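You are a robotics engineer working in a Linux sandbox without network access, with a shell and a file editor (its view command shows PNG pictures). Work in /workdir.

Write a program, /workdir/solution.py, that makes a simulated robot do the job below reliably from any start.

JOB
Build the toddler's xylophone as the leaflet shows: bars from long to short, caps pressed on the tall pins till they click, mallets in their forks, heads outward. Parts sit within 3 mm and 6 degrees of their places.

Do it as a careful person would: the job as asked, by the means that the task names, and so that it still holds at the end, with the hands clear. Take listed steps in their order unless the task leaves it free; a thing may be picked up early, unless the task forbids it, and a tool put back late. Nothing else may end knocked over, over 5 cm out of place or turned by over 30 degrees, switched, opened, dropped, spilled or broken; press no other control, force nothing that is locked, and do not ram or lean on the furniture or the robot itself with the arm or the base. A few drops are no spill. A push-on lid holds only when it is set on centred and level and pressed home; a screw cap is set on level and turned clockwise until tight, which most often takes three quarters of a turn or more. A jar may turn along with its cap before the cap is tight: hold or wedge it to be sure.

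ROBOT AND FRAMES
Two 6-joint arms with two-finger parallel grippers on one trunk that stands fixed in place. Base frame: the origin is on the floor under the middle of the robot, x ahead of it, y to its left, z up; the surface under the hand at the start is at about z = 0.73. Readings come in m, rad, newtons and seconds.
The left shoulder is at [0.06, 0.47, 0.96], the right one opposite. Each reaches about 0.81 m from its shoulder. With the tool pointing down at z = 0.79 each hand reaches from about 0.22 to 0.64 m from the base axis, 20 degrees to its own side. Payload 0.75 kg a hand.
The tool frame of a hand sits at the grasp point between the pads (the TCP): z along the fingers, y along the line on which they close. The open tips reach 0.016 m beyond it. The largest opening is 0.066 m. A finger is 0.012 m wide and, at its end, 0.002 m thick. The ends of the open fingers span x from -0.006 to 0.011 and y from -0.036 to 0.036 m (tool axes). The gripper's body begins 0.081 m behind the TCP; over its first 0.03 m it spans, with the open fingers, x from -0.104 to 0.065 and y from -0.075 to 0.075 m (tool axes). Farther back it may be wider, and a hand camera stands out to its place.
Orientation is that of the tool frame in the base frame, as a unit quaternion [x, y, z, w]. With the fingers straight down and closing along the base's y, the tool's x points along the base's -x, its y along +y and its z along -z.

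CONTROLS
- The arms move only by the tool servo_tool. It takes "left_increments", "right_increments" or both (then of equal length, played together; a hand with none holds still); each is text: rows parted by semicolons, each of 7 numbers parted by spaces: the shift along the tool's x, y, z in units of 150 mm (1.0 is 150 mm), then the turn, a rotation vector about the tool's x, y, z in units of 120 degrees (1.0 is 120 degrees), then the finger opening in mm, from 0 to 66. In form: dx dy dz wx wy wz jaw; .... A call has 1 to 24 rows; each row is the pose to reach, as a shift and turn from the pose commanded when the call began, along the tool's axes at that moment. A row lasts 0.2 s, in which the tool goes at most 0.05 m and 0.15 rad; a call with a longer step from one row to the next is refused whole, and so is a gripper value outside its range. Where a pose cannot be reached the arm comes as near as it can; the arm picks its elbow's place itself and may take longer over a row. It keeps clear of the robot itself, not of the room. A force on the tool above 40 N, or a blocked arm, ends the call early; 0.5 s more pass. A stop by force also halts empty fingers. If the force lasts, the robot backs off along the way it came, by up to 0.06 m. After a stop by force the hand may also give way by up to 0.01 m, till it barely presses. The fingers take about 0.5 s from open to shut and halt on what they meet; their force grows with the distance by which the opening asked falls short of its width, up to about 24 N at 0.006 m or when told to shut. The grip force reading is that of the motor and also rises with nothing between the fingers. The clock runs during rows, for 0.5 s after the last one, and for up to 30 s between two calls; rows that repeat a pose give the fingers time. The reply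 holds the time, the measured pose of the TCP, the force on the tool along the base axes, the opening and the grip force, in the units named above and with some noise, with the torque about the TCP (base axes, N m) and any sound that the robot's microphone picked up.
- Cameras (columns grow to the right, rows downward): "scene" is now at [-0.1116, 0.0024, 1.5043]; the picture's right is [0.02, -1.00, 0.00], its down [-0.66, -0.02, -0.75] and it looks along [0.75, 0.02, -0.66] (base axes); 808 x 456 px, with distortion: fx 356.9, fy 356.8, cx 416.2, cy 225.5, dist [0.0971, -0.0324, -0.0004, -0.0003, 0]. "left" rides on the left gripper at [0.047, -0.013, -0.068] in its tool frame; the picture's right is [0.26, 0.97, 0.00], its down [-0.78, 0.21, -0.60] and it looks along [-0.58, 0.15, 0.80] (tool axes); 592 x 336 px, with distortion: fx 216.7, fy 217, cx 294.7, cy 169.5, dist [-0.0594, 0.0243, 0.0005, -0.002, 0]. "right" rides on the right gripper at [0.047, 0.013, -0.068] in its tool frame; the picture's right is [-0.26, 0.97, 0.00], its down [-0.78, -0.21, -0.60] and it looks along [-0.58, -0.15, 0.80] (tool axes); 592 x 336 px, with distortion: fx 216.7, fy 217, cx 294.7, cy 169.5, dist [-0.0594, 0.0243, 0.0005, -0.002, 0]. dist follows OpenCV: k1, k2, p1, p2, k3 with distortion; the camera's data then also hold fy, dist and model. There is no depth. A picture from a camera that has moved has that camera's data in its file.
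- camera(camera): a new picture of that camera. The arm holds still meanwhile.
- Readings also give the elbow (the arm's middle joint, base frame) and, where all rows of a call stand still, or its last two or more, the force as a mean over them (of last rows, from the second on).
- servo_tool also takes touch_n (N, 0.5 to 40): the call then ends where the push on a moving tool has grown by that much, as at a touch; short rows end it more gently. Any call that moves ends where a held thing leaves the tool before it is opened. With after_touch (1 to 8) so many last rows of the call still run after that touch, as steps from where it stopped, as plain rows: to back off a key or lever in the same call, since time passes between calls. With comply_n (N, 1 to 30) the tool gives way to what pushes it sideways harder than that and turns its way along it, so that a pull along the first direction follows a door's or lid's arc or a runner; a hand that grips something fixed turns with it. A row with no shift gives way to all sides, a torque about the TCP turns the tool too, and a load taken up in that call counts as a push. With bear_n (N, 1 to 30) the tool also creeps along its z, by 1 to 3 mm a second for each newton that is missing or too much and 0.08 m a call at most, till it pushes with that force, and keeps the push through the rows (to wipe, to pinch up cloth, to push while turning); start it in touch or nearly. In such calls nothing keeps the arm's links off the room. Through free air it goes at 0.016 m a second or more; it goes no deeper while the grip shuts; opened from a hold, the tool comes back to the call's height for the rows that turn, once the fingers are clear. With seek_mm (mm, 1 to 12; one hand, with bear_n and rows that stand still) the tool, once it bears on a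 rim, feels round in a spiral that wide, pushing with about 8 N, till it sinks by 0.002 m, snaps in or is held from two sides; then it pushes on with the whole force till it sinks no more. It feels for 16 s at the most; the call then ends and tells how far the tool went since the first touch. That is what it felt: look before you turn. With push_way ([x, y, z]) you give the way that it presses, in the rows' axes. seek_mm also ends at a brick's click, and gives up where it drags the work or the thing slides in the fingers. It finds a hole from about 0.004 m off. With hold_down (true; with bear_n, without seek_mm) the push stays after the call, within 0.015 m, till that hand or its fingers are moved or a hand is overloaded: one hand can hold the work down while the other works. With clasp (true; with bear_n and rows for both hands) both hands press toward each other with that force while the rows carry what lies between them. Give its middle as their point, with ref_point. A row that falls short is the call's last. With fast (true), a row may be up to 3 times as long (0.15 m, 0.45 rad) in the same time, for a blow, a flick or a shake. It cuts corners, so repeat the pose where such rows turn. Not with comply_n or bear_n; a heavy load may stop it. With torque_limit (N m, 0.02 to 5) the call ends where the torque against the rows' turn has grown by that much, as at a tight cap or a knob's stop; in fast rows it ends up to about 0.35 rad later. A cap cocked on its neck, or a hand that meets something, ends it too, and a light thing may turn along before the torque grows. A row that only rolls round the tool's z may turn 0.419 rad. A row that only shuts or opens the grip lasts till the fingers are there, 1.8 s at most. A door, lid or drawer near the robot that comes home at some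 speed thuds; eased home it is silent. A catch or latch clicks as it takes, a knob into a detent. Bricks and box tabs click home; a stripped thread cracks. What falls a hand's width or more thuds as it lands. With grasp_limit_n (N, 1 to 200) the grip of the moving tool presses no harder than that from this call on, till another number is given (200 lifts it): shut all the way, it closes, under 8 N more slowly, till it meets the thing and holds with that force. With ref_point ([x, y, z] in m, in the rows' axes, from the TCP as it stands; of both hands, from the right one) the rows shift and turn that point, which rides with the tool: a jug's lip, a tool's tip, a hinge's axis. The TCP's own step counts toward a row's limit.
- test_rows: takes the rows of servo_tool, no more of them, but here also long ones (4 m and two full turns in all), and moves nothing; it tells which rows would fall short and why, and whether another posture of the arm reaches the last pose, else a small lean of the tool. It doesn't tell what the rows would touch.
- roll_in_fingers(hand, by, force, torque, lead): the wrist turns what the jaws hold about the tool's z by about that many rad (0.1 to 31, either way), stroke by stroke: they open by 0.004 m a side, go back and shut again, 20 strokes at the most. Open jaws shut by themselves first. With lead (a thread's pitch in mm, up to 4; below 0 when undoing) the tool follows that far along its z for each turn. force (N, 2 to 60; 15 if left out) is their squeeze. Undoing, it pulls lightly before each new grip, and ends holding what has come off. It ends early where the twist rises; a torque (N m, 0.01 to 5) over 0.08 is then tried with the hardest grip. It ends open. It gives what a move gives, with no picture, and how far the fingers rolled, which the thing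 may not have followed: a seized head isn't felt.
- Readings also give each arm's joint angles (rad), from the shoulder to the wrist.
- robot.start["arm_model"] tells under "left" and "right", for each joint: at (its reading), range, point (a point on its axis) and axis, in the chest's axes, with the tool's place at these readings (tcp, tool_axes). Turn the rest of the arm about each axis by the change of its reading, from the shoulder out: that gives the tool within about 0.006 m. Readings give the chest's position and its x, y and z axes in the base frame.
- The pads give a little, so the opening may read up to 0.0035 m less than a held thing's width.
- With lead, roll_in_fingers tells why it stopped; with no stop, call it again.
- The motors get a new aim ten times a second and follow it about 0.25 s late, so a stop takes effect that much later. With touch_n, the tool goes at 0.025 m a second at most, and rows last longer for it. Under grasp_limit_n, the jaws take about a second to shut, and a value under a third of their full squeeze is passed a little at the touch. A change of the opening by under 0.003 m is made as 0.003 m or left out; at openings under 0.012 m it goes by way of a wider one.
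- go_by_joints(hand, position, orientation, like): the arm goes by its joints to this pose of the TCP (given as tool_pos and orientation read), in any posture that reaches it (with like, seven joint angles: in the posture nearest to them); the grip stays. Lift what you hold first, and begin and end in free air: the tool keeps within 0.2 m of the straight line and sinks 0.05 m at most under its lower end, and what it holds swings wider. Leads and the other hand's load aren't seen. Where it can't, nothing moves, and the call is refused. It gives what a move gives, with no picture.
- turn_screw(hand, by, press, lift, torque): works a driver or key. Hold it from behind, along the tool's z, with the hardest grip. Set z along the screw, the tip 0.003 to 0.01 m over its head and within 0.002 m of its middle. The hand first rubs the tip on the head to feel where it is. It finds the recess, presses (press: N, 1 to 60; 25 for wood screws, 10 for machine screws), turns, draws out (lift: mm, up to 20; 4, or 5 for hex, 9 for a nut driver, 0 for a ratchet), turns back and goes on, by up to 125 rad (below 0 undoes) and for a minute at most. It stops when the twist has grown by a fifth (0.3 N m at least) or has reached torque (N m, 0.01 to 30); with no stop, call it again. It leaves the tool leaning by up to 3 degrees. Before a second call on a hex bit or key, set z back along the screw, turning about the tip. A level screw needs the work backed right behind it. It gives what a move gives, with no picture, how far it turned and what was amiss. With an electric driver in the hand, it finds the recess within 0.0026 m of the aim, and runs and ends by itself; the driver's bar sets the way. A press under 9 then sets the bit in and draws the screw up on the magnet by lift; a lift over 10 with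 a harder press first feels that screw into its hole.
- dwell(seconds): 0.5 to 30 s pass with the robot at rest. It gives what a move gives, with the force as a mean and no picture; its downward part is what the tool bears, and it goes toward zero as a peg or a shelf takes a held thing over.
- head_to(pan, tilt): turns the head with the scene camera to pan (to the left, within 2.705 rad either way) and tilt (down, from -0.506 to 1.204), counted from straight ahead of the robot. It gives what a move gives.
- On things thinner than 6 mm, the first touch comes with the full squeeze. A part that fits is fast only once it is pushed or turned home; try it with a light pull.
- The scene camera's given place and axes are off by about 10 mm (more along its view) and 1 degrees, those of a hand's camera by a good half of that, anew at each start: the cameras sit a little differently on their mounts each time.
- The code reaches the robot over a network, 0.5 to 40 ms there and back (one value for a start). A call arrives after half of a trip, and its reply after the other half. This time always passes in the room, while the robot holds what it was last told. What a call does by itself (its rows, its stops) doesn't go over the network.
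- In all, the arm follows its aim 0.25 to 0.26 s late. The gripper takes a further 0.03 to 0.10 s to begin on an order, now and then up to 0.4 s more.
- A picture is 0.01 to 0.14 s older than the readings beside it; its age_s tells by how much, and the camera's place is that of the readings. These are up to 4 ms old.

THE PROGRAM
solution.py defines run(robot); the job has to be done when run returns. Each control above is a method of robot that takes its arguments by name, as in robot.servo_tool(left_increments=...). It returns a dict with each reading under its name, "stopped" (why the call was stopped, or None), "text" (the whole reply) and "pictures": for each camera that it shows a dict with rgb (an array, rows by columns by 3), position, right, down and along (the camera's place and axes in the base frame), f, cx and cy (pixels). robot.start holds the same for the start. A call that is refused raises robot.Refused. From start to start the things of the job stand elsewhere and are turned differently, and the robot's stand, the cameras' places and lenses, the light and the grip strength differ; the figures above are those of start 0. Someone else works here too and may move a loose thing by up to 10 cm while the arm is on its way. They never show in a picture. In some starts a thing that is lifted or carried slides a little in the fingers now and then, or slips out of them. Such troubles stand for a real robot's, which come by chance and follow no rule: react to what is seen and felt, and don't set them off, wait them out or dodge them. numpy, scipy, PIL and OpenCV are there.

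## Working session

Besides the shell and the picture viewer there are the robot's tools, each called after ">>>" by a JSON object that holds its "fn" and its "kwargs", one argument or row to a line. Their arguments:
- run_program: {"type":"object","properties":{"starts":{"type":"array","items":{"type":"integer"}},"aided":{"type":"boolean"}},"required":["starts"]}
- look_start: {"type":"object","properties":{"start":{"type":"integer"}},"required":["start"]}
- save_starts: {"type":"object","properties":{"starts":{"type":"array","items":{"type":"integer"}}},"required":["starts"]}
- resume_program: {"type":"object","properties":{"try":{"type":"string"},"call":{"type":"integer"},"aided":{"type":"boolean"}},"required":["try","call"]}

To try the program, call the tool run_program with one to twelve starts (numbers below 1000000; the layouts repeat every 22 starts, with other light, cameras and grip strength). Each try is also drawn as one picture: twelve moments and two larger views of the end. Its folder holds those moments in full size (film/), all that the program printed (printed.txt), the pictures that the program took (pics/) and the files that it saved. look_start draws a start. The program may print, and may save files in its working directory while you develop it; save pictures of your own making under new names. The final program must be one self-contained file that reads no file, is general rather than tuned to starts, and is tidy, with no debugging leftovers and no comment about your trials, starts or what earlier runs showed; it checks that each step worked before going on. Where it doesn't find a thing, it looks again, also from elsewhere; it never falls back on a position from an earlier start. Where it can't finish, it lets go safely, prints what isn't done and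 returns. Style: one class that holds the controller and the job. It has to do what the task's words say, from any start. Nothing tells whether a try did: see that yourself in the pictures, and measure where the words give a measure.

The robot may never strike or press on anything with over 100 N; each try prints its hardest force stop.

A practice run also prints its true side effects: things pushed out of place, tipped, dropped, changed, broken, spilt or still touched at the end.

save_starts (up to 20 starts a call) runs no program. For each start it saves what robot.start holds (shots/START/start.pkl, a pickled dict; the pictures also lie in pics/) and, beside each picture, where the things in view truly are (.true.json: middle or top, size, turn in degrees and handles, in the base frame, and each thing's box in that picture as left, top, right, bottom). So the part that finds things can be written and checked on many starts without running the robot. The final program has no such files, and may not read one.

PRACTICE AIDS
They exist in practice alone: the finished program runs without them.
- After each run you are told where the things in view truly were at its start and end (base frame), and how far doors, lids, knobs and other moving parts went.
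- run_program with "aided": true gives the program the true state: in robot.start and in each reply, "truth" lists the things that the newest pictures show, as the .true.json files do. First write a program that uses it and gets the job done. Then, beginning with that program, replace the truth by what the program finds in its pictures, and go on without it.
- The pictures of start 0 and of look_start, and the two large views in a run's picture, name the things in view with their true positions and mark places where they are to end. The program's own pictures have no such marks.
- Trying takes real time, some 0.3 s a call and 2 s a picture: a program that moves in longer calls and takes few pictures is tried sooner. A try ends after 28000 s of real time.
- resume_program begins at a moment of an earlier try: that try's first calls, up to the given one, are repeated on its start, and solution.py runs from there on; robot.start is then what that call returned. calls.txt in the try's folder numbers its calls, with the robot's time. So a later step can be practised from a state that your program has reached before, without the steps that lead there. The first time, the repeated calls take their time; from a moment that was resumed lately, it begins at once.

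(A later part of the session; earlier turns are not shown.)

```bash
cd /workdir; cat src/d_control.py
```

```text
# ---------------------------------------------------------------- the controller and the job

# Where the left hand goes to look: azimuth and tilt in degrees, then x, y and z. The right one mirrors it.
FRAME_LOOKOUTS = ((0, 36, 0.50, 0.08, 0.20), (0, 36, 0.53, 0.07, 0.12),
                  (-5, 50, 0.45, 0.10, 0.14), (-15, 15, 0.50, 0.14, 0.15))
PARKING = (5, 30, 0.36, 0.35, 0.26)
SIDE_LOOKOUTS = ((0, 36, 0.57, 0.30, 0.21), (-15, 45, 0.64, 0.38, 0.19), (30, 36, 0.52, 0.48, 0.22), PARKING)
PATIENCE = 3        # setbacks with a part in the hand before it is put down and taken anew
AWKWARD = 8         # the cost of a route above which a part is better pushed elsewhere first
FRAME_DRAW = 0.04   # how far the frame may be drawn toward the robot, once, to get at a part behind it


class Setback(Exception):
    """A step didn't work out; the job looks at things afresh and goes on."""


class XylophoneBuilder:
    # What is estimated: for each arm its joint offsets, its base's place and its camera's mount,
    # and then the frame's x, y and heading.
    ARM_STATE = {"left": slice(0, 15), "right": slice(15, 30)}
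    FRAME_STATE = slice(30, 33)
    ARM_DOUBT = np.r_[np.array([2, 2, 2, 3.5, 3.5, 3.5]) * DEG, np.array([2, 2, 6]) * MM,
                      [0.5 * MM] * 3, [0.3 * DEG] * 3]
    FRAME_DOUBT = np.array([0.03, 0.03, 5 * DEG])

    def __init__(self, robot):
        self.robot = robot
        self.reading = robot.start
        self.command = {hand: self.joints(hand) for hand in HANDS}
        self.jaw = {hand: 66 * MM for hand in HANDS}
        # How far each joint's command leads it when the joint has turned back and when it has turned forth.
        self.trails = {hand: np.array([[-6, -33, -22, -7, -5, -7], [6, -7, -4, 7, 4, 7]]) * 0.001 for hand in HANDS}
        self.correction = {hand: np.eye(4) for hand in HANDS}
        self.anchored = {hand: False for hand in HANDS}
        self.held = {hand: None for hand in HANDS}
        self.mount = dict(MOUNT)
        self.balance = {hand: np.ones(3) for hand in HANDS}
        self.state = np.r_[np.zeros(30), 0.5, 0, 0]
        self.doubt = np.diag(np.r_[self.ARM_DOUBT, self.ARM_DOUBT, self.FRAME_DOUBT] ** 2)
        self.mat = box(shift(0.55, 0, TABLE), [0.2, 0.5, -TABLE])
        self.furniture = [TRUNK_PLATE, leaflet_box(self.mat)]
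        self.last_seen = None
        self.frame_drawn = False
        self.mishaps = []       # the tool's poses at the setbacks and pushes for the present place
        self.places = new_places()
        self.parts = [new_part(place.kind, place.index if place.kind == "bar" else None) for place in self.places]

    # ------------------------------------------------------------ where things are

    def joints(self, hand):
        """The joint angles as the motors read them, made finer by the reading of the tool's pose."""
        q = np.delete(self.reading[hand + "_joint angles"], 2) * joint_signs(hand) + JOINT_ZERO
        axes = Rotation.from_quat(self.reading[hand + "_orientation"]).as_matrix()
        read = pose(axes, self.reading[hand + "_tool_pos"])
        misses = to_twist(inv(read) @ forward(hand, q + 1e-6 * np.eye(7, 6, -1))) * np.repeat([12, 1], 3)
        slopes = (misses[1:] - misses[0]).T / 1e-6
        return q - np.linalg.solve(slopes.T @ slopes + np.eye(6), slopes.T @ misses[0])

    def tool_at(self, hand, q, state=None):
        """Where the tool truly is when the motors read q."""
        arm = (self.state if state is None else state)[self.ARM_STATE[hand]]
        return shift(*(arm[6:9] - MAT_HEIGHT * EZ)) @ forward(hand, q + arm[:6])

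    def joints_for(self, hand, T, near=0.0):
        """What the motors read when the tool is at T, with the wrist rolled to within half a turn of `near`."""
        arm = self.state[self.ARM_STATE[hand]]
        q = inverse(hand, shift(*(MAT_HEIGHT * EZ - arm[6:9])) @ T)
        out_of_reach = q[..., 2] <= 0
        q = q - arm[:6]
        q[..., 2] = np.where(out_of_reach, np.minimum(q[..., 2], 0), q[..., 2])
        q[..., 5] = near + (q[..., 5] - near + np.pi) % (2 * np.pi) - np.pi
        return q

    def tool(self, hand):
        return self.correction[hand] @ self.tool_at(hand, self.joints(hand))

    def camera_mount(self, hand, state=None):
        return from_twist((self.state if state is None else state)[self.ARM_STATE[hand]][9:]) @ self.mount[hand]

    def frame(self, state=None):
        x, y, yaw = (self.state if state is None else state)[self.FRAME_STATE]
        return flat(x, y, 0, yaw)

    def where(self, part):
        return part.T if part.seat is None else self.frame() @ part.seat

    def floor(self, spot):
        """The height of what a loose thing lies on there."""
        x, y, _ = apply(inv(self.frame()), np.r_[spot[:2], 0])
        if PLATE_NEAR < x < PLATE_FAR + PLATE_TAPER * y and abs(y) < PLATE_HALF_WIDTH:
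            return PLATE_TOP
        return 0.0 if (abs(apply(inv(self.mat.T), np.r_[spot[:2], 0])) < self.mat.half)[:2].all() else TABLE

    def on_frame(self, spot):
        return self.floor(spot) == PLATE_TOP

    def floor_boxes(self):
        return [box(shift(0.5, 0, TABLE - 0.05), [1, 1, 0.05]), self.mat]

    def known(self, but=None):
        return [part for part in self.parts if part is not but and self.where(part) is not None]

    def part_boxes(self, but=None):
        return [b for part in self.known(but) for b in moved(self.where(part), part.boxes)]

    def obstacles(self, but=None):
        return self.furniture + moved(self.frame(), plate_boxes() + frame_boxes()) + self.part_boxes(but)

    def surroundings(self, part, sunk=1.5 * MM):
        """What a hand that holds the part must keep clear of. The fingers may touch the table."""
        return self.obstacles(part) + moved(shift(z=-sunk), self.floor_boxes())

    # ------------------------------------------------------------ moving

    def call(self, control, **arguments):
        try:
            reply = getattr(self.robot, control)(**arguments)
        except self.robot.Refused as refusal:
            raise Setback(f"{control} was refused: {refusal}") from None
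        if "left_tool_pos" in reply:
            self.reading = reply
        self.listen(str(reply.get("heard", "")))
        return reply

    def listen(self, sounds):
        """A cap snaps as it goes home, and pops if it comes off again. It is the one that a hand is at."""
        if "snap" in sounds or "pop" in sounds:
            tips = apply(inv(self.frame()), [apply(self.tool(hand), PAD) for hand in HANDS])
            gaps = [length(tips - place.seat[:3, 3]).min() if place.kind == "cap" else np.inf for place in self.places]
            if min(gaps) < 0.05:
                self.places[np.argmin(gaps)].clicked = sounds.rfind("snap") > sounds.rfind("pop")

    def move(self, hand, rows):
        """Plays joint commands, one to a row."""
        rows = np.vstack([self.command[hand], np.clip(rows, JOINT_LOW - JOINT_SPARE, JOINT_HIGH + JOINT_SPARE)])
        rows = np.vstack([np.linspace(a, b, 2 + int(share / 2.4))[1:]
                          for a, b, share in zip(rows, rows[1:], stride(forward(hand, rows)))])
        for first in range(0, len(rows), 24):
            poses = forward(hand, np.vstack([self.command[hand], rows[first:first + 24]]))
            steps = to_twist(inv(poses[0]) @ poses[1:]) / np.repeat([0.15, 120 * DEG], 3)
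            text = "; ".join(" ".join(f"{v:.6f}" for v in step) + f" {self.jaw[hand] / MM:.1f}" for step in steps)
            reply = self.call("servo_tool", **{hand + "_increments": text}, fast=bool(stride(poses).max() > 0.98))
            self.command[hand] = rows[first:first + 24][-1].copy()
            if reply["stopped"] or "out of reach" in reply["text"]:
                self.command[hand], self.anchored[hand] = self.joints(hand), False
                raise Setback(f"a move was cut short: {reply['stopped'] or 'out of reach'}")

    def set_jaw(self, hand, opening):
        self.jaw[hand] = opening
        self.move(hand, [self.command[hand]])

    def anchor(self, hand):
        """Gives the arm an absolute command, so that the increments that follow count from a known pose."""
        q = self.command[hand]
        T = forward(hand, q)
        like = (q - JOINT_ZERO) * joint_signs(hand)
        with suppress(Setback):
            self.call("go_by_joints", hand=hand, position=T[:3, 3].tolist(), like=np.insert(like, 2, 0).tolist(),
                      orientation=Rotation.from_matrix(T[:3, :3]).as_quat().tolist())
            self.anchored[hand] = True

    def follow(self, hand, waypoints, pace):
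        """Runs through joint readings, leading each joint by its trail. Pace 1 is 0.2 m a second."""
        corners = np.vstack([self.joints(hand), waypoints])
        at = np.linspace(0, len(corners) - 1, 40 * len(corners))
        path = np.stack([np.interp(at, np.arange(len(corners)), column) for column in corners.T], -1)
        effort = np.maximum(stride(forward(hand, path)) / 0.85, abs(np.diff(path, axis=0)).max(1) / 0.2) / pace
        done = np.r_[0, np.cumsum(effort + 1e-9)]
        ramp = np.ones(1)
        while ramp.sum() < done[-1] or (pace > 1 and len(ramp) < 3):
            count = np.arange(len(ramp) + 1) + 1
            ramp = np.minimum(1, np.minimum(count, count[::-1]) / (1 + pace))
        marks = np.r_[0, np.cumsum(ramp)] / ramp.sum() * done[-1]
        path = np.stack([np.interp(marks, done, column) for column in path.T], -1)
        back, forth = self.trails[hand][:, None] * sagging(path)
        lead, rows = np.clip(self.command[hand] - path[0], back[0], forth[0]), []
        for k in range(1, len(path)):
            way = (path[k] - path[k - 1]) * len(path)
            lead = np.where(way > 0.0005, forth[k], np.where(way < -0.0005, back[k], lead))
            if k == 1 and abs(path[0] + lead - self.command[hand])[:3].max() > 0.004:
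                rows.append(path[0] + lead)
            rows.append(path[k] + lead)
        self.move(hand, rows + rows[-1:])

    def travel(self, hand, goal):
        """Takes the hand through free air to a pose, by the lowest way that keeps clear of everything."""
        if not self.anchored[hand]:
            self.anchor(hand)
        self.correction[hand] = np.eye(4)
        start, end = self.joints(hand), np.clip(self.joints_for(hand, goal), JOINT_LOW, JOINT_HIGH)
        part, boxes = self.held[hand], self.floor_boxes() + self.obstacles()
        opening = max(self.jaw[hand], self.reading[hand + "_grip_width"])
        pieces = np.concatenate([finger_pieces(opening), body_pieces(hand)])
        if part:
            pieces = np.concatenate([pieces, corners_of(moved(part.in_hand, part.boxes))])
        ends = clearances(pieces, self.tool_at(hand, np.array([start, end])), boxes)
        ways = []
        for height in (0, 0.03, 0.06, 0.1, 0.15, 0.21):
            corners = np.array([start, raised(hand, start, height), raised(hand, end, height), end])
            path = np.vstack([np.linspace(a, b, n) for a, b, n in zip(corners, corners[1:], (4, 30, 4))])
            poses = self.tool_at(hand, path)
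            wanted = np.minimum(0.025, np.min([gap - 2 * MM + 0.1 * length(poses[:, :3, 3] - T[:3, 3])
                                               for gap, T in zip(ends, poses[[0, -1]])], 0))
            ways.append(((clearances(pieces, poses, boxes) - wanted).min(), corners))
            if ways[-1][0] >= 0:
                break
        self.follow(hand, max(ways, key=lambda way: way[0])[1][1:], 1.3 if part else 2.0)

    def park(self, hand):
        if length(self.tool(hand)[:3, 3] - lookout(hand, PARKING)[:3, 3]) > 0.05:
            self.travel(hand, lookout(hand, PARKING))

    def glide(self, hand, way):
        """Moves the tool slowly along a straight way."""
        start = self.joints(hand)
        poses = pose(np.eye(3), np.outer([0.25, 0.5, 0.75, 1], way)) @ self.tool_at(hand, start)
        self.follow(hand, self.joints_for(hand, poses, start[5]), 0.3)

    def rise(self, hand, height):
        self.glide(hand, height * EZ)

    def land(self, hand, goal, points=(PAD,), tolerance=np.inf):
        """Settles the tool at a pose nearby, till these points of it are sideways within the tolerance.

        The joints stick, so small corrections are lost. Each attempt therefore swings them all back
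        and ends with the same move from above, which also leaves them ready to go on downward.
        """
        goal_read = inv(self.correction[hand]) @ goal
        wanted, above = self.joints_for(hand, np.array([goal_read, shift(z=0.04) @ goal_read]), self.joints(hand)[5])
        swing = np.copysign(np.maximum(abs(above - wanted), [0.022, 0.055, 0.035, 0.028, 0.028, 0.028]), above - wanted)
        way, scale = (np.int8(swing < 0), np.arange(6)), sagging(wanted)
        for attempt in range(6):
            aim = wanted + self.trails[hand][way] * scale
            self.move(hand, aim + np.outer([0.7, 1, 1, 0.7, 0.45, 0.25, 0.1, 0, 0], swing))
            lead = np.clip((self.command[hand] - self.joints(hand)) / scale, -0.06, 0.03)
            self.trails[hand][way] += (0.4 if attempt else 0.7) * (lead - self.trails[hand][way])
            miss = apply(self.tool(hand), points) - apply(goal, points)
            near = length(miss[:, :2]).max() < tolerance * (1 + 0.15 * attempt)
            if near and abs(miss[:, 2]).max() < 3 * MM + tolerance:
                break

    def slide(self, hand, way, step=1.5 * MM):
        """Moves the command along a straight way."""
        start = self.joints(hand)
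        spots = np.linspace(np.zeros(3), way, 2 + int(length(way) / step))
        path = self.joints_for(hand, pose(np.eye(3), spots) @ self.tool_at(hand, start), start[5])
        self.move(hand, self.command[hand] + path[1:] - path[0])

    def lower_to(self, hand, height, point=PAD, step=1.5 * MM):
        """Lowers a point of the tool to a height, or a little against what stops it. Returns how far it is short."""
        short = apply(self.tool(hand), point)[2] - height
        for attempt in range(3):
            if short < 0.8 * MM or (attempt and self.reading[hand + "_contact_force"][2] > 12):
                break
            self.slide(hand, -EZ * (min(short, 3 * MM) if attempt else short), step)
            short = apply(self.tool(hand), point)[2] - height
        return short

    def press(self, hand, place, forces):
        """Presses straight down with these forces in turn, till the cap of the place clicks.

        The joints are soft, so each is commanded ahead by as much as its share of the force bends it.
        """
        heights = apply(forward(hand, self.joints(hand) + 1e-6 * np.eye(7, 6, -1)), [PAD])[:, 0, 2]
        give = (heights[0] - heights[1:]) / 1e-6 / JOINT_STIFFNESS
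        lead, height = self.command[hand] - self.joints(hand), apply(self.tool(hand), PAD)[2]

        def bear(force):
            self.move(hand, np.linspace(self.command[hand], self.joints(hand) + lead + force * give, 4)[[1, 2, 3, 3]])

        self.doubt[self.FRAME_STATE, self.FRAME_STATE] += np.diag([1.5 * MM, 1.5 * MM, 0.3 * DEG]) ** 2
        for force in forces:
            bear(force)
            felt, sunk = self.reading[hand + "_contact_force"][2], height - apply(self.tool(hand), PAD)[2]
            self.note("press", force, self.reading[hand + "_contact_force"], sunk * 1000)
            if place.clicked or felt > 33 or sunk > 9 * MM:
                break
        bear(0)

    # ------------------------------------------------------------ looking

    def look(self, hand):
        picture = self.call("camera", camera=hand)["pictures"][hand]
        view = make_view(picture, self.tool(hand) @ self.camera_mount(hand), self.balance[hand])
        view.hand, view.q, view.jaw = hand, self.joints(hand), self.reading[hand + "_grip_width"]
        self.cover_fingers(view)
        return view

    def look_from(self, hand, T):
        self.travel(hand, T)
        return self.look(hand)

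    def cover_fingers(self, view):
        view.free[:] = 1
        for piece in finger_pieces(view.jaw):
            hide(view, apply(inv(self.camera_mount(view.hand)), piece))

    def find_mount(self, views):
        """Measures where a camera sits on its hand from the outline of the open fingers."""
        hand = views[0].hand
        views = [SimpleNamespace(**{**vars(view), "T": MOUNT[hand], "free": np.ones_like(view.free)}) for view in views]
        steps = np.arange(-16.5, 17, 1.5) * MM
        outline = partial(finger_outline, views[0].jaw)
        start = best_placements(views, outline, pose(np.eye(3), grid(steps, steps, steps)), blur=2)[0]
        fit = fit_outline(views, outline, np.eye(4), spread(5, 0.35), (5, 4, 3, 2, 1.5, 1.5), start)
        self.mount[hand] = inv(fit.T) @ MOUNT[hand]

    def sight_frame(self, view, search=False, least=0.5):
        """Fits the frame in a view and refines the estimates by it. Tells whether the frame was found."""
        hand, arm, held = view.hand, self.ARM_STATE[view.hand], self.held[view.hand]
        for corners in corners_of(moved(inv(self.camera_mount(hand)) @ held.in_hand, held.boxes)) if held else ():
            hide(view, corners)

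        def camera(state):
            return self.tool_at(hand, view.q, state) @ self.camera_mount(hand, state)

        view.T, frame = camera(self.state), self.frame()
        slopes = np.array([to_twist(inv(frame) @ view.T @ inv(camera(state)) @ self.frame(state))
                           for state in self.state + 1e-6 * np.eye(33)]).T / 1e-6
        play = slopes[:, arm][:, 9:] @ spread(0.6, 0.2) @ slopes[:, arm][:, 9:].T
        loosened = self.doubt + np.diag(np.r_[np.zeros(30), self.FRAME_DOUBT * (1 if search else 0.1)] ** 2)
        seated = [part for part in self.parts if part.seat is not None]
        outline = partial(frame_outline, [place.part for place in self.places if place.done])
        riding = frame_boxes() + [b for part in seated for b in moved(part.seat, part.boxes)]
        lying = [b for part in self.parts if part.T is not None for b in moved(part.T, part.boxes)]

        def fitted(start, doubt, reaches):
            return fit_outline([view], outline, frame, slopes @ doubt @ slopes.T + play, reaches, start,
                               lying + moved(start, riding))

        fits = [fitted(frame, loosened, (4, 3, 2, 1.5))]
        if fits[0].share < 0.85:
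            fits.append(fitted(fitted(frame, loosened, (10, 8, 6)).T, loosened, (4, 3, 2, 1.5)))
        if search and max(fit.share for fit in fits) < 0.8:
            steps = np.arange(-0.14, 0.141, 0.004)
            moves = grid(steps, steps, np.arange(-15, 16, 3) * DEG)
            for start in best_placements([view], outline, frame @ pose(about(EZ, moves[:, 2]), moves * [1, 1, 0]), 6):
                fits.append(fitted(fitted(start, loosened, (8, 6, 5)).T, loosened, (4, 3, 2, 1.5)))
        fit = max(fits, key=lambda fit: fit.count * fit.share ** 2)
        change = to_twist(inv(frame) @ fit.T)
        surprised = change @ np.linalg.solve(slopes @ self.doubt @ slopes.T + play + fit.covariance, change) > 40
        if fit.share < max(least, 0.65 * surprised) or fit.count < (100 if search else 50 if surprised else 15):
            return False
        if surprised:
            self.doubt = loosened
        fit, covariance = fitted(fit.T, self.doubt, (1.5,)), slopes @ self.doubt @ slopes.T + play
        gain = self.doubt @ slopes.T @ inv(covariance)
        self.state = self.state + gain @ to_twist(inv(frame) @ fit.T)
        self.doubt = self.doubt - gain @ (covariance - fit.covariance) @ gain.T
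        view.T = self.frame() @ inv(fit.T) @ view.T
        self.correction[hand] = view.T @ inv(camera(self.state))
        self.note("frame", view, fit)
        return True

    def note(self, *what):
        pass
```

```bash
cd /workdir; cat src/e_survey.py src/f_plan.py
```

```text
    # ------------------------------------------------------------ surveying

    def calibrate(self):
        """Measures the cameras' mounts and colours, the arms' offsets and the frame. Returns the views taken."""
        views = []
        self.park("right")
        for hand in HANDS:
            own = [self.look_from(hand, lookout(hand, spot)) for spot in FRAME_LOOKOUTS + SIDE_LOOKOUTS]
            self.find_mount(own[:3])
            views += own
        first_doubt = self.doubt.copy()
        for hand in HANDS:
            own, sighted = [view for view in views if view.hand == hand], []
            for view in own:
                self.cover_fingers(view)
                if self.sight_frame(view, search=not sighted, least=0.75):
                    sighted.append(view)
            if not sighted:
                raise Setback(f"the {hand} camera doesn't find the frame")
            plate = apply(self.frame(), grid(np.arange(-50, -25, 5) * MM, np.arange(-170, 171, 10) * MM, [PLATE_TOP]))
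            colours = [colour_at(view, plate) for view in sighted]
            gain = np.float32(WOOD / np.median([colour for colour in colours if colour is not None], 0))
            self.balance[hand] = self.balance[hand] * gain
            for view in own:
                view.image *= gain
        self.doubt = first_doubt
        for view in views + views[:2]:
            self.sight_frame(view, least=0.7)
        return views

    def find_frame(self, hand):
        """Looks for the frame from above, and from elsewhere if need be. Returns the view that shows it."""
        self.make_room(hand)
        for spot in FRAME_LOOKOUTS[:1] + ((0, 20, 0.42, 0.05, 0.22), (-20, 40, 0.55, 0.2, 0.22)):
            view = self.look_from(hand, lookout(hand, spot))
            if self.sight_frame(view, search=True, least=0.65):
                return view
        raise Setback("the frame can't be found")

    def map_mat(self, spots, colours):
        dark = colours.any(-1) & (colours[..., 2] > 0.75 * colours[..., 0]) & (colours[..., 0] < 0.6 * WOOD[0])
        labels, _ = ndimage.label(ndimage.binary_closing(dark, iterations=8))
        largest = labels == np.argmax(np.bincount(labels.ravel())[1:]) + 1
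        self.mat = box_round(spots[ndimage.binary_opening(dark & largest, np.ones((8, 8)))], TABLE, 0)
        self.mat.half[:2] += MAT_BORDER
        self.furniture = [TRUNK_PLATE, leaflet_box(self.mat)]

    def map_clutter(self, spots, colours):
        """Puts boxes round what else lies on the table beside the mat and before it."""
        on_mat, saturation = apply(inv(self.mat.T), spots), colouring(colours)[2]
        bare = colours.any(-1) & ((abs(on_mat[..., 1]) > self.mat.half[1]) | (on_mat[..., 0] < -self.mat.half[0]))
        for b in self.part_boxes():
            bare &= (abs(apply(inv(b.T), spots)) > b.half + 0.012)[..., :2].any(-1)
        odd = bare & (abs(saturation - np.median(saturation[bare])) > 0.17)
        odd = ndimage.binary_opening(ndimage.binary_closing(odd, iterations=2), np.ones((10, 10)))
        labels, count = ndimage.label(odd)
        for label in range(1, count + 1):
            low = box_round(spots[labels == label], TABLE, 0.03)
            self.furniture += [low, box(low.T, np.maximum(low.half + [-0.02, -0.02, 0.04], 0.01))]

    def missing(self):
        return [part for part in self.parts if self.where(part) is None and part.in_hand is None]

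    def blockers(self, but=None):
        return moved(self.frame(), frame_boxes()) + self.part_boxes(but) + moved(shift(z=-2 * MM), [self.mat])

    def taken(self, part, T, eye):
        """Tells whether what is seen at T from the eye is another part, which is known."""
        spots = [self.where(other)[:3, 3] for other in self.known(part) if other.name == part.name]
        return any(length(np.cross(spot - eye, unit(T[:3, 3] - eye))) < 11 * MM for spot in spots)

    def ways_to_lie(self, part, T, eye):
        """The poses in which a loose part may rest that is seen about at T from the eye."""
        spot = T[:3, 3]
        inside = self.mat.half[:2] - abs(apply(inv(self.mat.T), spot)[:2])
        side = inside.argmin()
        outward = self.mat.T[:3, side] * np.sign(apply(inv(self.mat.T), spot)[side])
        level = flat(0, 0, 0, heading(T)) @ part.rests[0]
        lying = list(part.rests[[0, *range(1, 25, 2)]]) if part.kind == "cap" else [level]
        if part.kind == "mallet":
            lying.append(flat(0, 0, FORK_SEAT, heading(T)))
        floors = {self.floor(spot + k * 12 * MM * outward) for k in (-1, 1)}
        ways = [shift(z=floor) @ way for way in lying for floor in floors]
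        extent = abs(outward @ level[:3, :3]) @ part.boxes[0].half
        if part.kind == "bar" and -extent < inside[side] < 8 * MM:
            over = max(-inside[side], 0)
            tipping = about(np.cross(EZ, outward), np.arcsin(-TABLE / (over + extent)))
            ways.append(pose(tipping, np.zeros(3)) @ shift(*over * outward) @ level)

        def sighted(way):
            return pose(way[:3, :3], eye + (spot - eye) * (way[2, 3] - eye[2]) / (spot[2] - eye[2]))

        ways = [sighted(way) for way in ways]
        for bar in self.known() if part.kind == "cap" else ():
            if bar.kind == "bar":
                there, half = self.where(bar), bar.boxes[0].half
                on_top = [sighted(shift(z=there[2, 3] + half[2]) @ way) for way in lying]
                ways += [way for way in on_top if (abs((inv(there) @ way)[:3, 3]) < half + 3 * MM)[:2].all()]
        return ways

    def tumbled(self, view, part, T):
        """Poses for a part that is seen about at T, and may have fallen any way and onto anything."""
        eye, level, boxes = view.T[:3, 3], about(EZ, heading(T)), self.floor_boxes() + self.obstacles(part)
        height, pitch = grid(np.arange(-4, 70, 3.5) * MM, np.arange(-27, 28, 4.5) * DEG).T
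        spots = eye + np.outer((height - eye[2]) / (T[2, 3] - eye[2]), T[:3, 3] - eye)
        _, beside, above = (eye - T[:3, 3]) @ level
        axes = level @ about(EZ, np.arcsin(np.clip(-np.tan(pitch) * beside / above, -1, 1))) @ about(EY, pitch)
        steps = np.linspace(-1, 1, 7) * (7.5 if part.kind == "bar" else 4) * MM
        moves = grid(1.5 * steps, steps, (-3 * DEG, 0, 3 * DEG))
        for way in part.tumbles:
            poses = pose(axes @ way, spots)
            poses = poses[abs(clearances(corners_of(part.boxes), poses, boxes, 5 * MM) + MM) < 3.5 * MM][:, None]
            around = pose(about(EZ, moves[:, 2]) @ poses[..., :3, :3], poses[..., :3, 3] + moves * [1, 1, 0] @ level.T)
            if around.size:
                yield best_placements([view], part.outline, around.reshape(-1, 4, 4), blur=1.3)[0]

    def measure(self, view, part, guess, boxes, reaches=(3, 2, 1.5, 1.5), fallen=False):
        """Fits a loose part that is seen about at the guess. Returns None unless its shape and colour agree."""
        eye = view.T[:3, 3]
        solid = moved(self.frame(), plate_boxes() + rail_boxes()
                      + [b for place in self.places if place.done for b in moved(place.part.seat, place.part.boxes)])

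        def gap(fit, boxes):
            return clearances(corners_of(part.boxes), fit.T[None], boxes)[0]

        def fitted(T, tilt=None):
            rise = 1.2 if part.kind == "cap" and not tilt else 2.5
            tilt = tilt or (0.3 if part.kind == "cap" or abs(T[2, 2]) > 0.9998 else 2.5)
            covariance = spread_in(T, (8, 8, rise), (tilt, tilt, 10))
            fit = fit_outline([view], part.outline, T, covariance, reaches, boxes=boxes)
            fit.merit, fit.eye = fit.share * min(1, fit.count / 40) ** 0.5 - 0.008 * fit.strain, eye
            if gap(fit, solid) < -8 * MM:
                fit.merit = 0
            return fit

        if self.taken(part, guess, eye):
            return None
        fit = first = fitted(guess)
        if fallen or (first.share > 0.35 and (first.merit < 0.96 or part.kind == "bar")):
            fit = max([first] + [fitted(T) for T in self.ways_to_lie(part, first.T, eye)],
                      key=lambda fit: fit.merit + 0.02 * (fit is first))
        if fallen and fit.merit < 0.85:
            bearing = self.floor_boxes() + self.obstacles(part)
            others = [other for other in (fitted(T, 6) for T in self.tumbled(view, part, guess))
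                      if other.merit > max(0.72, fit.merit + 0.1) and abs(gap(other, bearing)) < 7 * MM]
            fit = max(others, key=lambda fit: fit.merit * fit.count, default=fit)
        if fit.merit < 0.55 or fit.count < (18 if part.kind == "cap" else 30):
            return None
        if self.taken(part, fit.T, eye) or not looks_like(view, part, fit.T):
            return None
        if part.kind == "cap":
            other = fitted(fit.T @ UPSIDE_DOWN)
            if cap_upset(view, fit.T) or (hole_shown(view, fit.T) is None and other.merit > fit.merit + 0.02):
                fit = other
            nearest = min(self.ways_to_lie(part, fit.T, eye),
                          key=lambda T: length((abs(T[2, 2]) - abs(fit.T[2, 2]), T[2, 3] - fit.T[2, 3])))
            if abs(nearest[2, 3] - fit.T[2, 3]) < 3.5 * MM:
                fit.T[:3, 3] = nearest[:3, 3]
        fit.quality = fit.merit ** 3 * fit.count / (0.3 + length(fit.T[:3, 3] - eye))
        return fit

    def find_parts(self, views, fallen=False):
        """Looks in the views for the parts that are missing."""
        def vacant(part, T, eye):
            others = [other for other in self.known() if {part.kind, other.kind} != {"cap", "bar"}]
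            on_leaflet = shadowed(T[None, :3, 3], eye, [leaflet_box(self.mat)])[0]
            return (0.1 < T[0, 3] < 0.85 and abs(T[1, 3]) < 0.66 and not on_leaflet
                    and all(length((self.where(other) - T)[:3, 3]) > 0.01 for other in others))

        for name in dict.fromkeys(part.name for part in self.missing()):
            wanted = [part for part in self.missing() if part.name == name]
            boxes = self.blockers()
            fits = [self.measure(view, wanted[0], T, boxes, fallen=fallen) for view in views
                    for T in guesses_for(view, wanted[0], self.floor) if vacant(wanted[0], T, view.T[:3, 3])]
            for fit in sorted(filter(None, fits), key=lambda fit: -fit.quality):
                plain = fit.share > 0.72 or not self.on_frame(fit.T[:3, 3])
                new = wanted and vacant(wanted[-1], fit.T, fit.eye) and not self.taken(wanted[-1], fit.T, fit.eye)
                if new and plain:
                    self.note("found", wanted[-1], fit)
                    wanted.pop().T = fit.T

    def overlook(self, spot, shifted, height=0.17):
        """A hand and a pose from which its camera sees a spot from above."""
        hand = "left" if spot[1] > 0 else "right"
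        azimuth, tilt, back = grid(np.arange(-90, 91, 15) * DEG, np.arange(25, 56, 5) * DEG, (0.03, 0.07, 0.11)).T
        ways = leaning(azimuth, tilt)
        poses = pose(ways, np.r_[spot[:2], height] - back[:, None] * unit(ways[:, :, 2] * [1, 1, 0]))
        room = np.minimum(leeway(self.joints_for(hand, poses)), 0.1)
        room -= clearances(body_pieces(hand), poses, self.furniture) < 0.02
        return hand, poses[np.argmax(room - 0.02 * abs(azimuth - shifted) - 0.05 * abs(tilt - 35 * DEG) - 0.2 * back)]

    def search(self, found, near=None, all_over=True):
        """Looks for missing parts, round a spot and then all over, till `found` says that it will do."""
        steps = (0, 0), (-0.07, 0.06), (0.03, -0.08), (-0.09, -0.06), (0.04, 0.09)
        spots = [] if near is None else list(near[:2] + steps)
        for side in (1, -1) if all_over else ():
            spots += list(grid((0.38, 0.62), side * np.array([0.08, 0.27, 0.46])) + np.random.uniform(-0.04, 0.04, 2))
        if spots and not found():
            self.find_parts([self.find_frame("left" if spots[0][1] > 0 else "right")], fallen=True)
        for spot in spots:
            if found():
                break
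            hand, T = self.overlook(spot, np.random.uniform(-0.8, 0.8))
            self.make_room(hand)
            self.jaw[hand] = 66 * MM
            view = self.look_from(hand, T)
            self.sight_frame(view, least=0.7)
            self.find_parts([view], fallen=True)

    def survey(self):
        views = self.calibrate()
        xs, ys = np.arange(0.26, 0.86, 4 * MM), np.arange(-0.76, 0.76, 4 * MM)
        spots = grid(xs, ys, [0]).reshape(len(xs), len(ys), 3)
        colours = top_view(views, spots)
        self.map_mat(spots, colours)
        self.find_parts(views)
        self.map_clutter(spots, colours)
        self.search(lambda: not self.missing())
        for part in self.parts:
            if part.kind == "mallet" and part.T is not None and part.T[2, 3] > FORK_SEAT - 4 * MM:
                stand = flat(*part.T[:2, 3], 0, heading(part.T) + np.pi / 2)
                for y in FORK_Y:
                    self.furniture += moved(stand, fork_boxes(0, HEAD_Y - y, 0))

    # ------------------------------------------------------------ planning

    def pose_costs(self, hand, tools):
        """What these poses of the tool cost: more as joints near their ends, and where things went wrong before."""
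        tilt = np.arcsin(np.minimum(length(tools[:, :2, 2]), 1))
        costs = 2 * lack(leeway(self.joints_for(hand, tools)), 0.25)
        costs += 0.5 * (tools[:, 2, 0] < 0) + (tilt / DEG - 30) ** 2 / 2000
        for T in self.mishaps:
            apart = (length((tools - T)[:, :2, 3]) / 0.04) ** 2 + ((tools - T)[:, :3, :3] ** 2).sum((1, 2)) / 0.2
            costs += np.exp(-apart)
        return costs

    def hold_costs(self, hand, part, T, tools, boxes):
        """What these poses of the tool cost for holding the part at T: more as the hand nears the boxes, if any."""
        costs = self.pose_costs(hand, tools)
        if boxes:
            widths = width_in(part, inv(T) @ tools)
            for width in np.unique(widths):
                chosen = np.isfinite(costs) & (widths == width)
                gaps = clearances(finger_pieces(width + JAW_SPARE), tools[chosen], boxes, 4 * MM)
                costs[chosen] += 2 * lack(gaps - MM, 3 * MM)
            chosen = np.isfinite(costs)
            costs[chosen] += 2 * lack(clearances(body_pieces(hand), tools[chosen], boxes, 15 * MM), 15 * MM)
        return costs

    def holds(self, hand, part, T, grips, final=False, boxes=None):
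        """For each grip, the least cost of holding the part at T, and the tool's pose for it."""
        turned = T @ part.symmetries
        upward = np.einsum("si,gij->sgj", turned[:, 2, :3], grips[:, :3, :3])
        usable = (upward[..., 2] < -0.5) & (abs(upward[..., 1]) < {"bar": 0.7, "cap": 0.15, "mallet": 1}[part.kind])
        if final and part.kind != "mallet":
            usable &= (upward[..., 0] > 0.25) & (abs(apply(grips, [PAD])[:, 0, 0]) < BAR_BALANCE)
        costs, (symmetry, grip) = np.full(usable.shape, np.inf), np.nonzero(usable)
        if usable.any():
            costs[usable] = self.hold_costs(hand, part, T, turned[symmetry] @ grips[grip], boxes)
        return costs.min(0), turned[costs.argmin(0)] @ grips

    def takes(self, hand, part, T):
        """For each grip, the least cost of taking the part that lies at T, and the tool's pose for it.

        A bar that lies across at the end of the arm's reach is taken askew: the closing fingers turn it.
        """
        boxes = self.surroundings(part)
        costs, tools = self.holds(hand, part, T, part.grips, boxes=boxes)
        if part.kind == "bar" and T[2, 2] > 0.9 and (costs + part.costs).min() > 2:
            for symmetry, skew in product(part.symmetries, np.arange(-42, 43, 6) * DEG):
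                turned = askew(T @ symmetry @ part.grips, skew)
                more = self.hold_costs(hand, part, T, turned, boxes) + 1.5 + (skew / (15 * DEG)) ** 2
                more[width_in(part, part.grips) < BAR_WIDTH] = np.inf
                chosen = np.isfinite(more)
                ends = shift(z=3 * MM) @ turned[chosen] @ inv(part.grips[chosen])
                more[chosen] += 3 * (clearances(corners_of(part.boxes), ends, boxes + [self.mat], MM) < 0)
                tools, costs = np.where((more < costs)[:, None, None], turned, tools), np.minimum(more, costs)
        return costs + part.costs, tools

    def resting_poses(self, part):
        """Where and how the part can be put down for a while: level, and well clear of other things."""
        spots = grid((0.28, 0.31, 0.34, 0.42, 0.5), (0, 0.06, -0.06, 0.12, -0.12, 0.26, -0.26, 0.34, -0.34))
        poses = np.concatenate([shift(*spot, self.floor(spot)) @ part.rests for spot in spots])
        pieces = corners_of(part.boxes)
        poses = poses[clearances(pieces, poses, self.obstacles(part), 0.03) > 0.025]
        on_mat = abs(apply(inv(self.mat.T) @ poses, pieces.reshape(-1, 3))[..., :2]) - self.mat.half[:2]
        return poses[(on_mat < -0.012).all((1, 2)) | (on_mat > 0.015).all(1).any(1)]

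    def route(self, part, place, starts, reluctance=0):
        """The cheapest way to the place from these holds, straight or by a rest on the table.

        The starts give grips and their costs for each hand; the reluctance adds to the cost of going straight.
        The result has the hand, the grip's number, the part's pose at the end of this leg, and whether
        that is its place. It is None if there is no way.
        """
        boxes, goal = self.surroundings(part), self.frame() @ place.seat
        at_first = boxes if part.in_hand is None else self.surroundings(part, 8 * MM)

        def legs(T, final, boxes, extra=0):
            for hand, (grips, costs) in starts.items():
                which = cheapest_few(costs, len(costs) if final else 200)
                if len(which):
                    more, tools = self.holds(hand, part, T, grips[which], final, boxes)
                    best = (costs[which] + more).argmin()
                    yield SimpleNamespace(cost=costs[which[best]] + more[best] + extra, hand=hand, grip=which[best],
                                          T=tools[best] @ inv(grips[which[best]]), final=final)

        def onward(T, boxes):
            if part.kind == "bar":
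                T = flat(*T[:2, 3], self.floor(T[:2, 3]), heading(T)) @ part.rests[0]
            chosen = [(hand, cheapest_few(costs, 200), costs) for hand, costs in ends.items()]
            return 1 + min((self.holds(hand, part, T, part.grips[which], boxes=boxes)[0] + costs[which]).min(initial=20)
                           for hand, which, costs in chosen)

        least = min(costs.min() for _, costs in starts.values())
        routes = list(legs(goal, True, at_first, reluctance))
        if routes and min(route.cost for route in routes) > least + 2:
            ends = {hand: self.holds(hand, part, goal, part.grips, True, boxes)[0] + part.costs for hand in HANDS}
            rests = self.resting_poses(part)
            rough = np.array([min(route.cost for route in legs(T, False, None, onward(T, None))) for T in rests])
            for k in cheapest_few(rough, 40):
                if rough[k] > min(route.cost for route in routes) - 0.7:
                    break
                routes += legs(rests[k], False, at_first, onward(rests[k], boxes))
        return min((route for route in routes if np.isfinite(route.cost)), key=lambda route: route.cost, default=None)

    def any_rest(self, hand):
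        """A pose in which the held part meets a free spot of the table, however it sits in the fingers."""
        part, boxes = self.held[hand], self.obstacles()
        spots = np.unique(self.resting_poses(part)[:, :2, 3].round(2), axis=0)
        ways = pose(leaning(*grid(np.arange(-90, 91, 30) * DEG, np.arange(0, 51, 10) * DEG).T), np.zeros(3))
        own = corners_of(moved(part.in_hand, part.boxes))
        pieces = np.concatenate([own, finger_pieces(part.width)])
        ways[:, :3, 3] = -np.c_[(ways @ part.in_hand)[:, :2, 3], apply(ways, pieces.reshape(-1, 3))[..., 2].min(1)]
        tools = np.array([shift(*spot, self.floor(spot)) @ way for spot in spots for way in ways]).reshape(-1, 4, 4)
        costs = (self.pose_costs(hand, tools) + 100 * apply(tools, own.reshape(-1, 3))[..., 2].max(1)
                 + 2 * lack(clearances(np.concatenate([pieces, body_pieces(hand)]), tools, boxes), 0.04))
        if not np.isfinite(costs).any():
            raise Setback("there is no free spot on the table")
        return tools[costs.argmin()] @ part.in_hand

    def pushes(self, part):
        """The ways to move a loose part with the shut fingertips: the spot that they touch, their way and run-ups.

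        They can push at a long side or a round end or, without a run-up, drag a bar by a hole, which doesn't turn it.
        """
        corners = corners_of(moved(part.T, part.boxes))[-1]
        body = box_round(corners, 0, 2 * corners[:, 2].max() - 16 * MM)
        all_round = about(EZ, heading(self.mat.T) + np.arange(0, 360, 30) * DEG)[:, :, 0]
        on_edge = part.kind == "bar" and part.T[2, 2] < 0.7
        sides = [] if part.kind == "cap" else [body.half[:2].argmin()] if on_edge else (0, 1)
        for axis, side, far in product(sides, (1, -1), (0.02, 0.035, 0.05)):
            inward, across = -side * body.T[:3, axis], body.half[1 - axis] * body.T[:3, 1 - axis]
            for share in (0, 0.45, -0.45, 0.85, -0.85) if length(across) > 0.02 else (0,):
                yield body.T[:3, 3] - body.half[axis] * inward + share * across, far * inward, (0.01, 0.016, 0.026)
        if part.kind != "bar":
            radius = HEAD_RADIUS if part.kind == "mallet" else CAP_RADIUS
            for inward, far in product(all_round, (0.02, 0.035)):
                spot = part.T[:3, 3] + (radius - 5 * MM) * EZ - radius * inward
                yield spot, far * inward, (0.005, 0.01, 0.016, 0.026)
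        if part.kind == "bar" and part.T[2, 2] > 0.98:
            for hole, way, far in product(apply(part.T, -part.marks), all_round, (0.03, 0.06, 0.11, 0.2)):
                yield hole, far * way, (0,)

    def pushed_to(self, part, spot, way, turning, boxes):
        """Where a push leaves a loose part. None if it would meet one of the boxes or leave the table."""
        pieces, bottom = corners_of(part.boxes), np.sort(corners_of(moved(part.T, part.boxes))[0, :, 2])[3]
        path = pushed(part.T, spot, way, 0.8 * part.boxes[-1].half[0] if turning else np.inf)
        path = np.array([flat(*T[:2, 3], bottom, heading(T)) for T in path]) @ part.rests[0]
        x, y = path[-1, :2, 3]
        if not (0.22 < x < 0.8 and abs(y) < 0.62) or clearances(pieces, path, boxes, MM).min() < -3 * MM:
            return None
        fall = pose(np.eye(3), np.outer(np.linspace(0, min(self.floor((x, y)) - bottom, 0), 12), EZ)) @ path[-1]
        gaps = clearances(pieces, fall, boxes, MM)
        return fall[np.cumprod(gaps > min(gaps[0], 0) - MM).sum() - 1]

    def push_costs(self, hand, tools, way, boxes):
        """What these first poses of the tool cost for a push along the way."""
        fingers, costs = finger_pieces(0), np.zeros(len(tools))
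        for share in (0, 1, 0.5):
            chosen = np.isfinite(costs)
            if chosen.any():
                there = shift(*share * way) @ tools[chosen]
                costs[chosen] += (self.pose_costs(hand, there) / 2
                                  + lack(clearances(fingers, there, boxes, 4 * MM), 3 * MM)
                                  + lack(clearances(body_pieces(hand), there, boxes, 15 * MM), 15 * MM))
        return costs

    def prospect(self, part, T):
        """The cost of taking a part if it lay at T. Where that is high, what counts is how much nearer it has come."""
        now, then = (min(length((there[:3, 3] - shoulder)[:2]) for shoulder in SHOULDER.values())
                     for there in (part.T, T))
        return min([self.takes(hand, part, T)[0].min() for hand in HANDS] + [max(4, AWKWARD + 100 * (then - now))])

    def best_push(self, part):
        """The push after which a part is best taken: cost, hand, the tool's first pose, its way, the part's end."""
        boxes, own, options = self.surroundings(part, 3 * MM), moved(part.T, part.boxes), []
        ways = leaning(*grid(np.arange(-90, 91, 15) * DEG, np.arange(5, 56, 10) * DEG).T)
        farthest = 0.036 if self.on_frame(part.T[:3, 3]) else np.inf
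        for spot, way, run_ups in self.pushes(part):
            end = self.pushed_to(part, spot, way, any(run_ups), boxes) if length(way) < farthest else None
            if end is None:
                continue
            found = []
            for hand, run_up in product(HANDS, run_ups):
                start, whole = spot - run_up * unit(way), way + run_up * unit(way)
                tools = pose(ways, np.r_[start[:2], max(self.floor(start), start[2])]) @ shift(*-TIP)
                costs = self.push_costs(hand, tools, whole, boxes) + 4 * length(whole)
                if run_up:
                    costs += 2 * lack(clearances(finger_pieces(0), tools, own) - 2 * MM, 3 * MM)
                found.append((costs.min(), hand, tools[costs.argmin()], whole, end))
            cost, *push = min(found, key=lambda option: option[0])
            if np.isfinite(cost):
                options.append((cost + self.prospect(part, end), *push))
        return min(options, key=lambda option: option[0], default=None)
```

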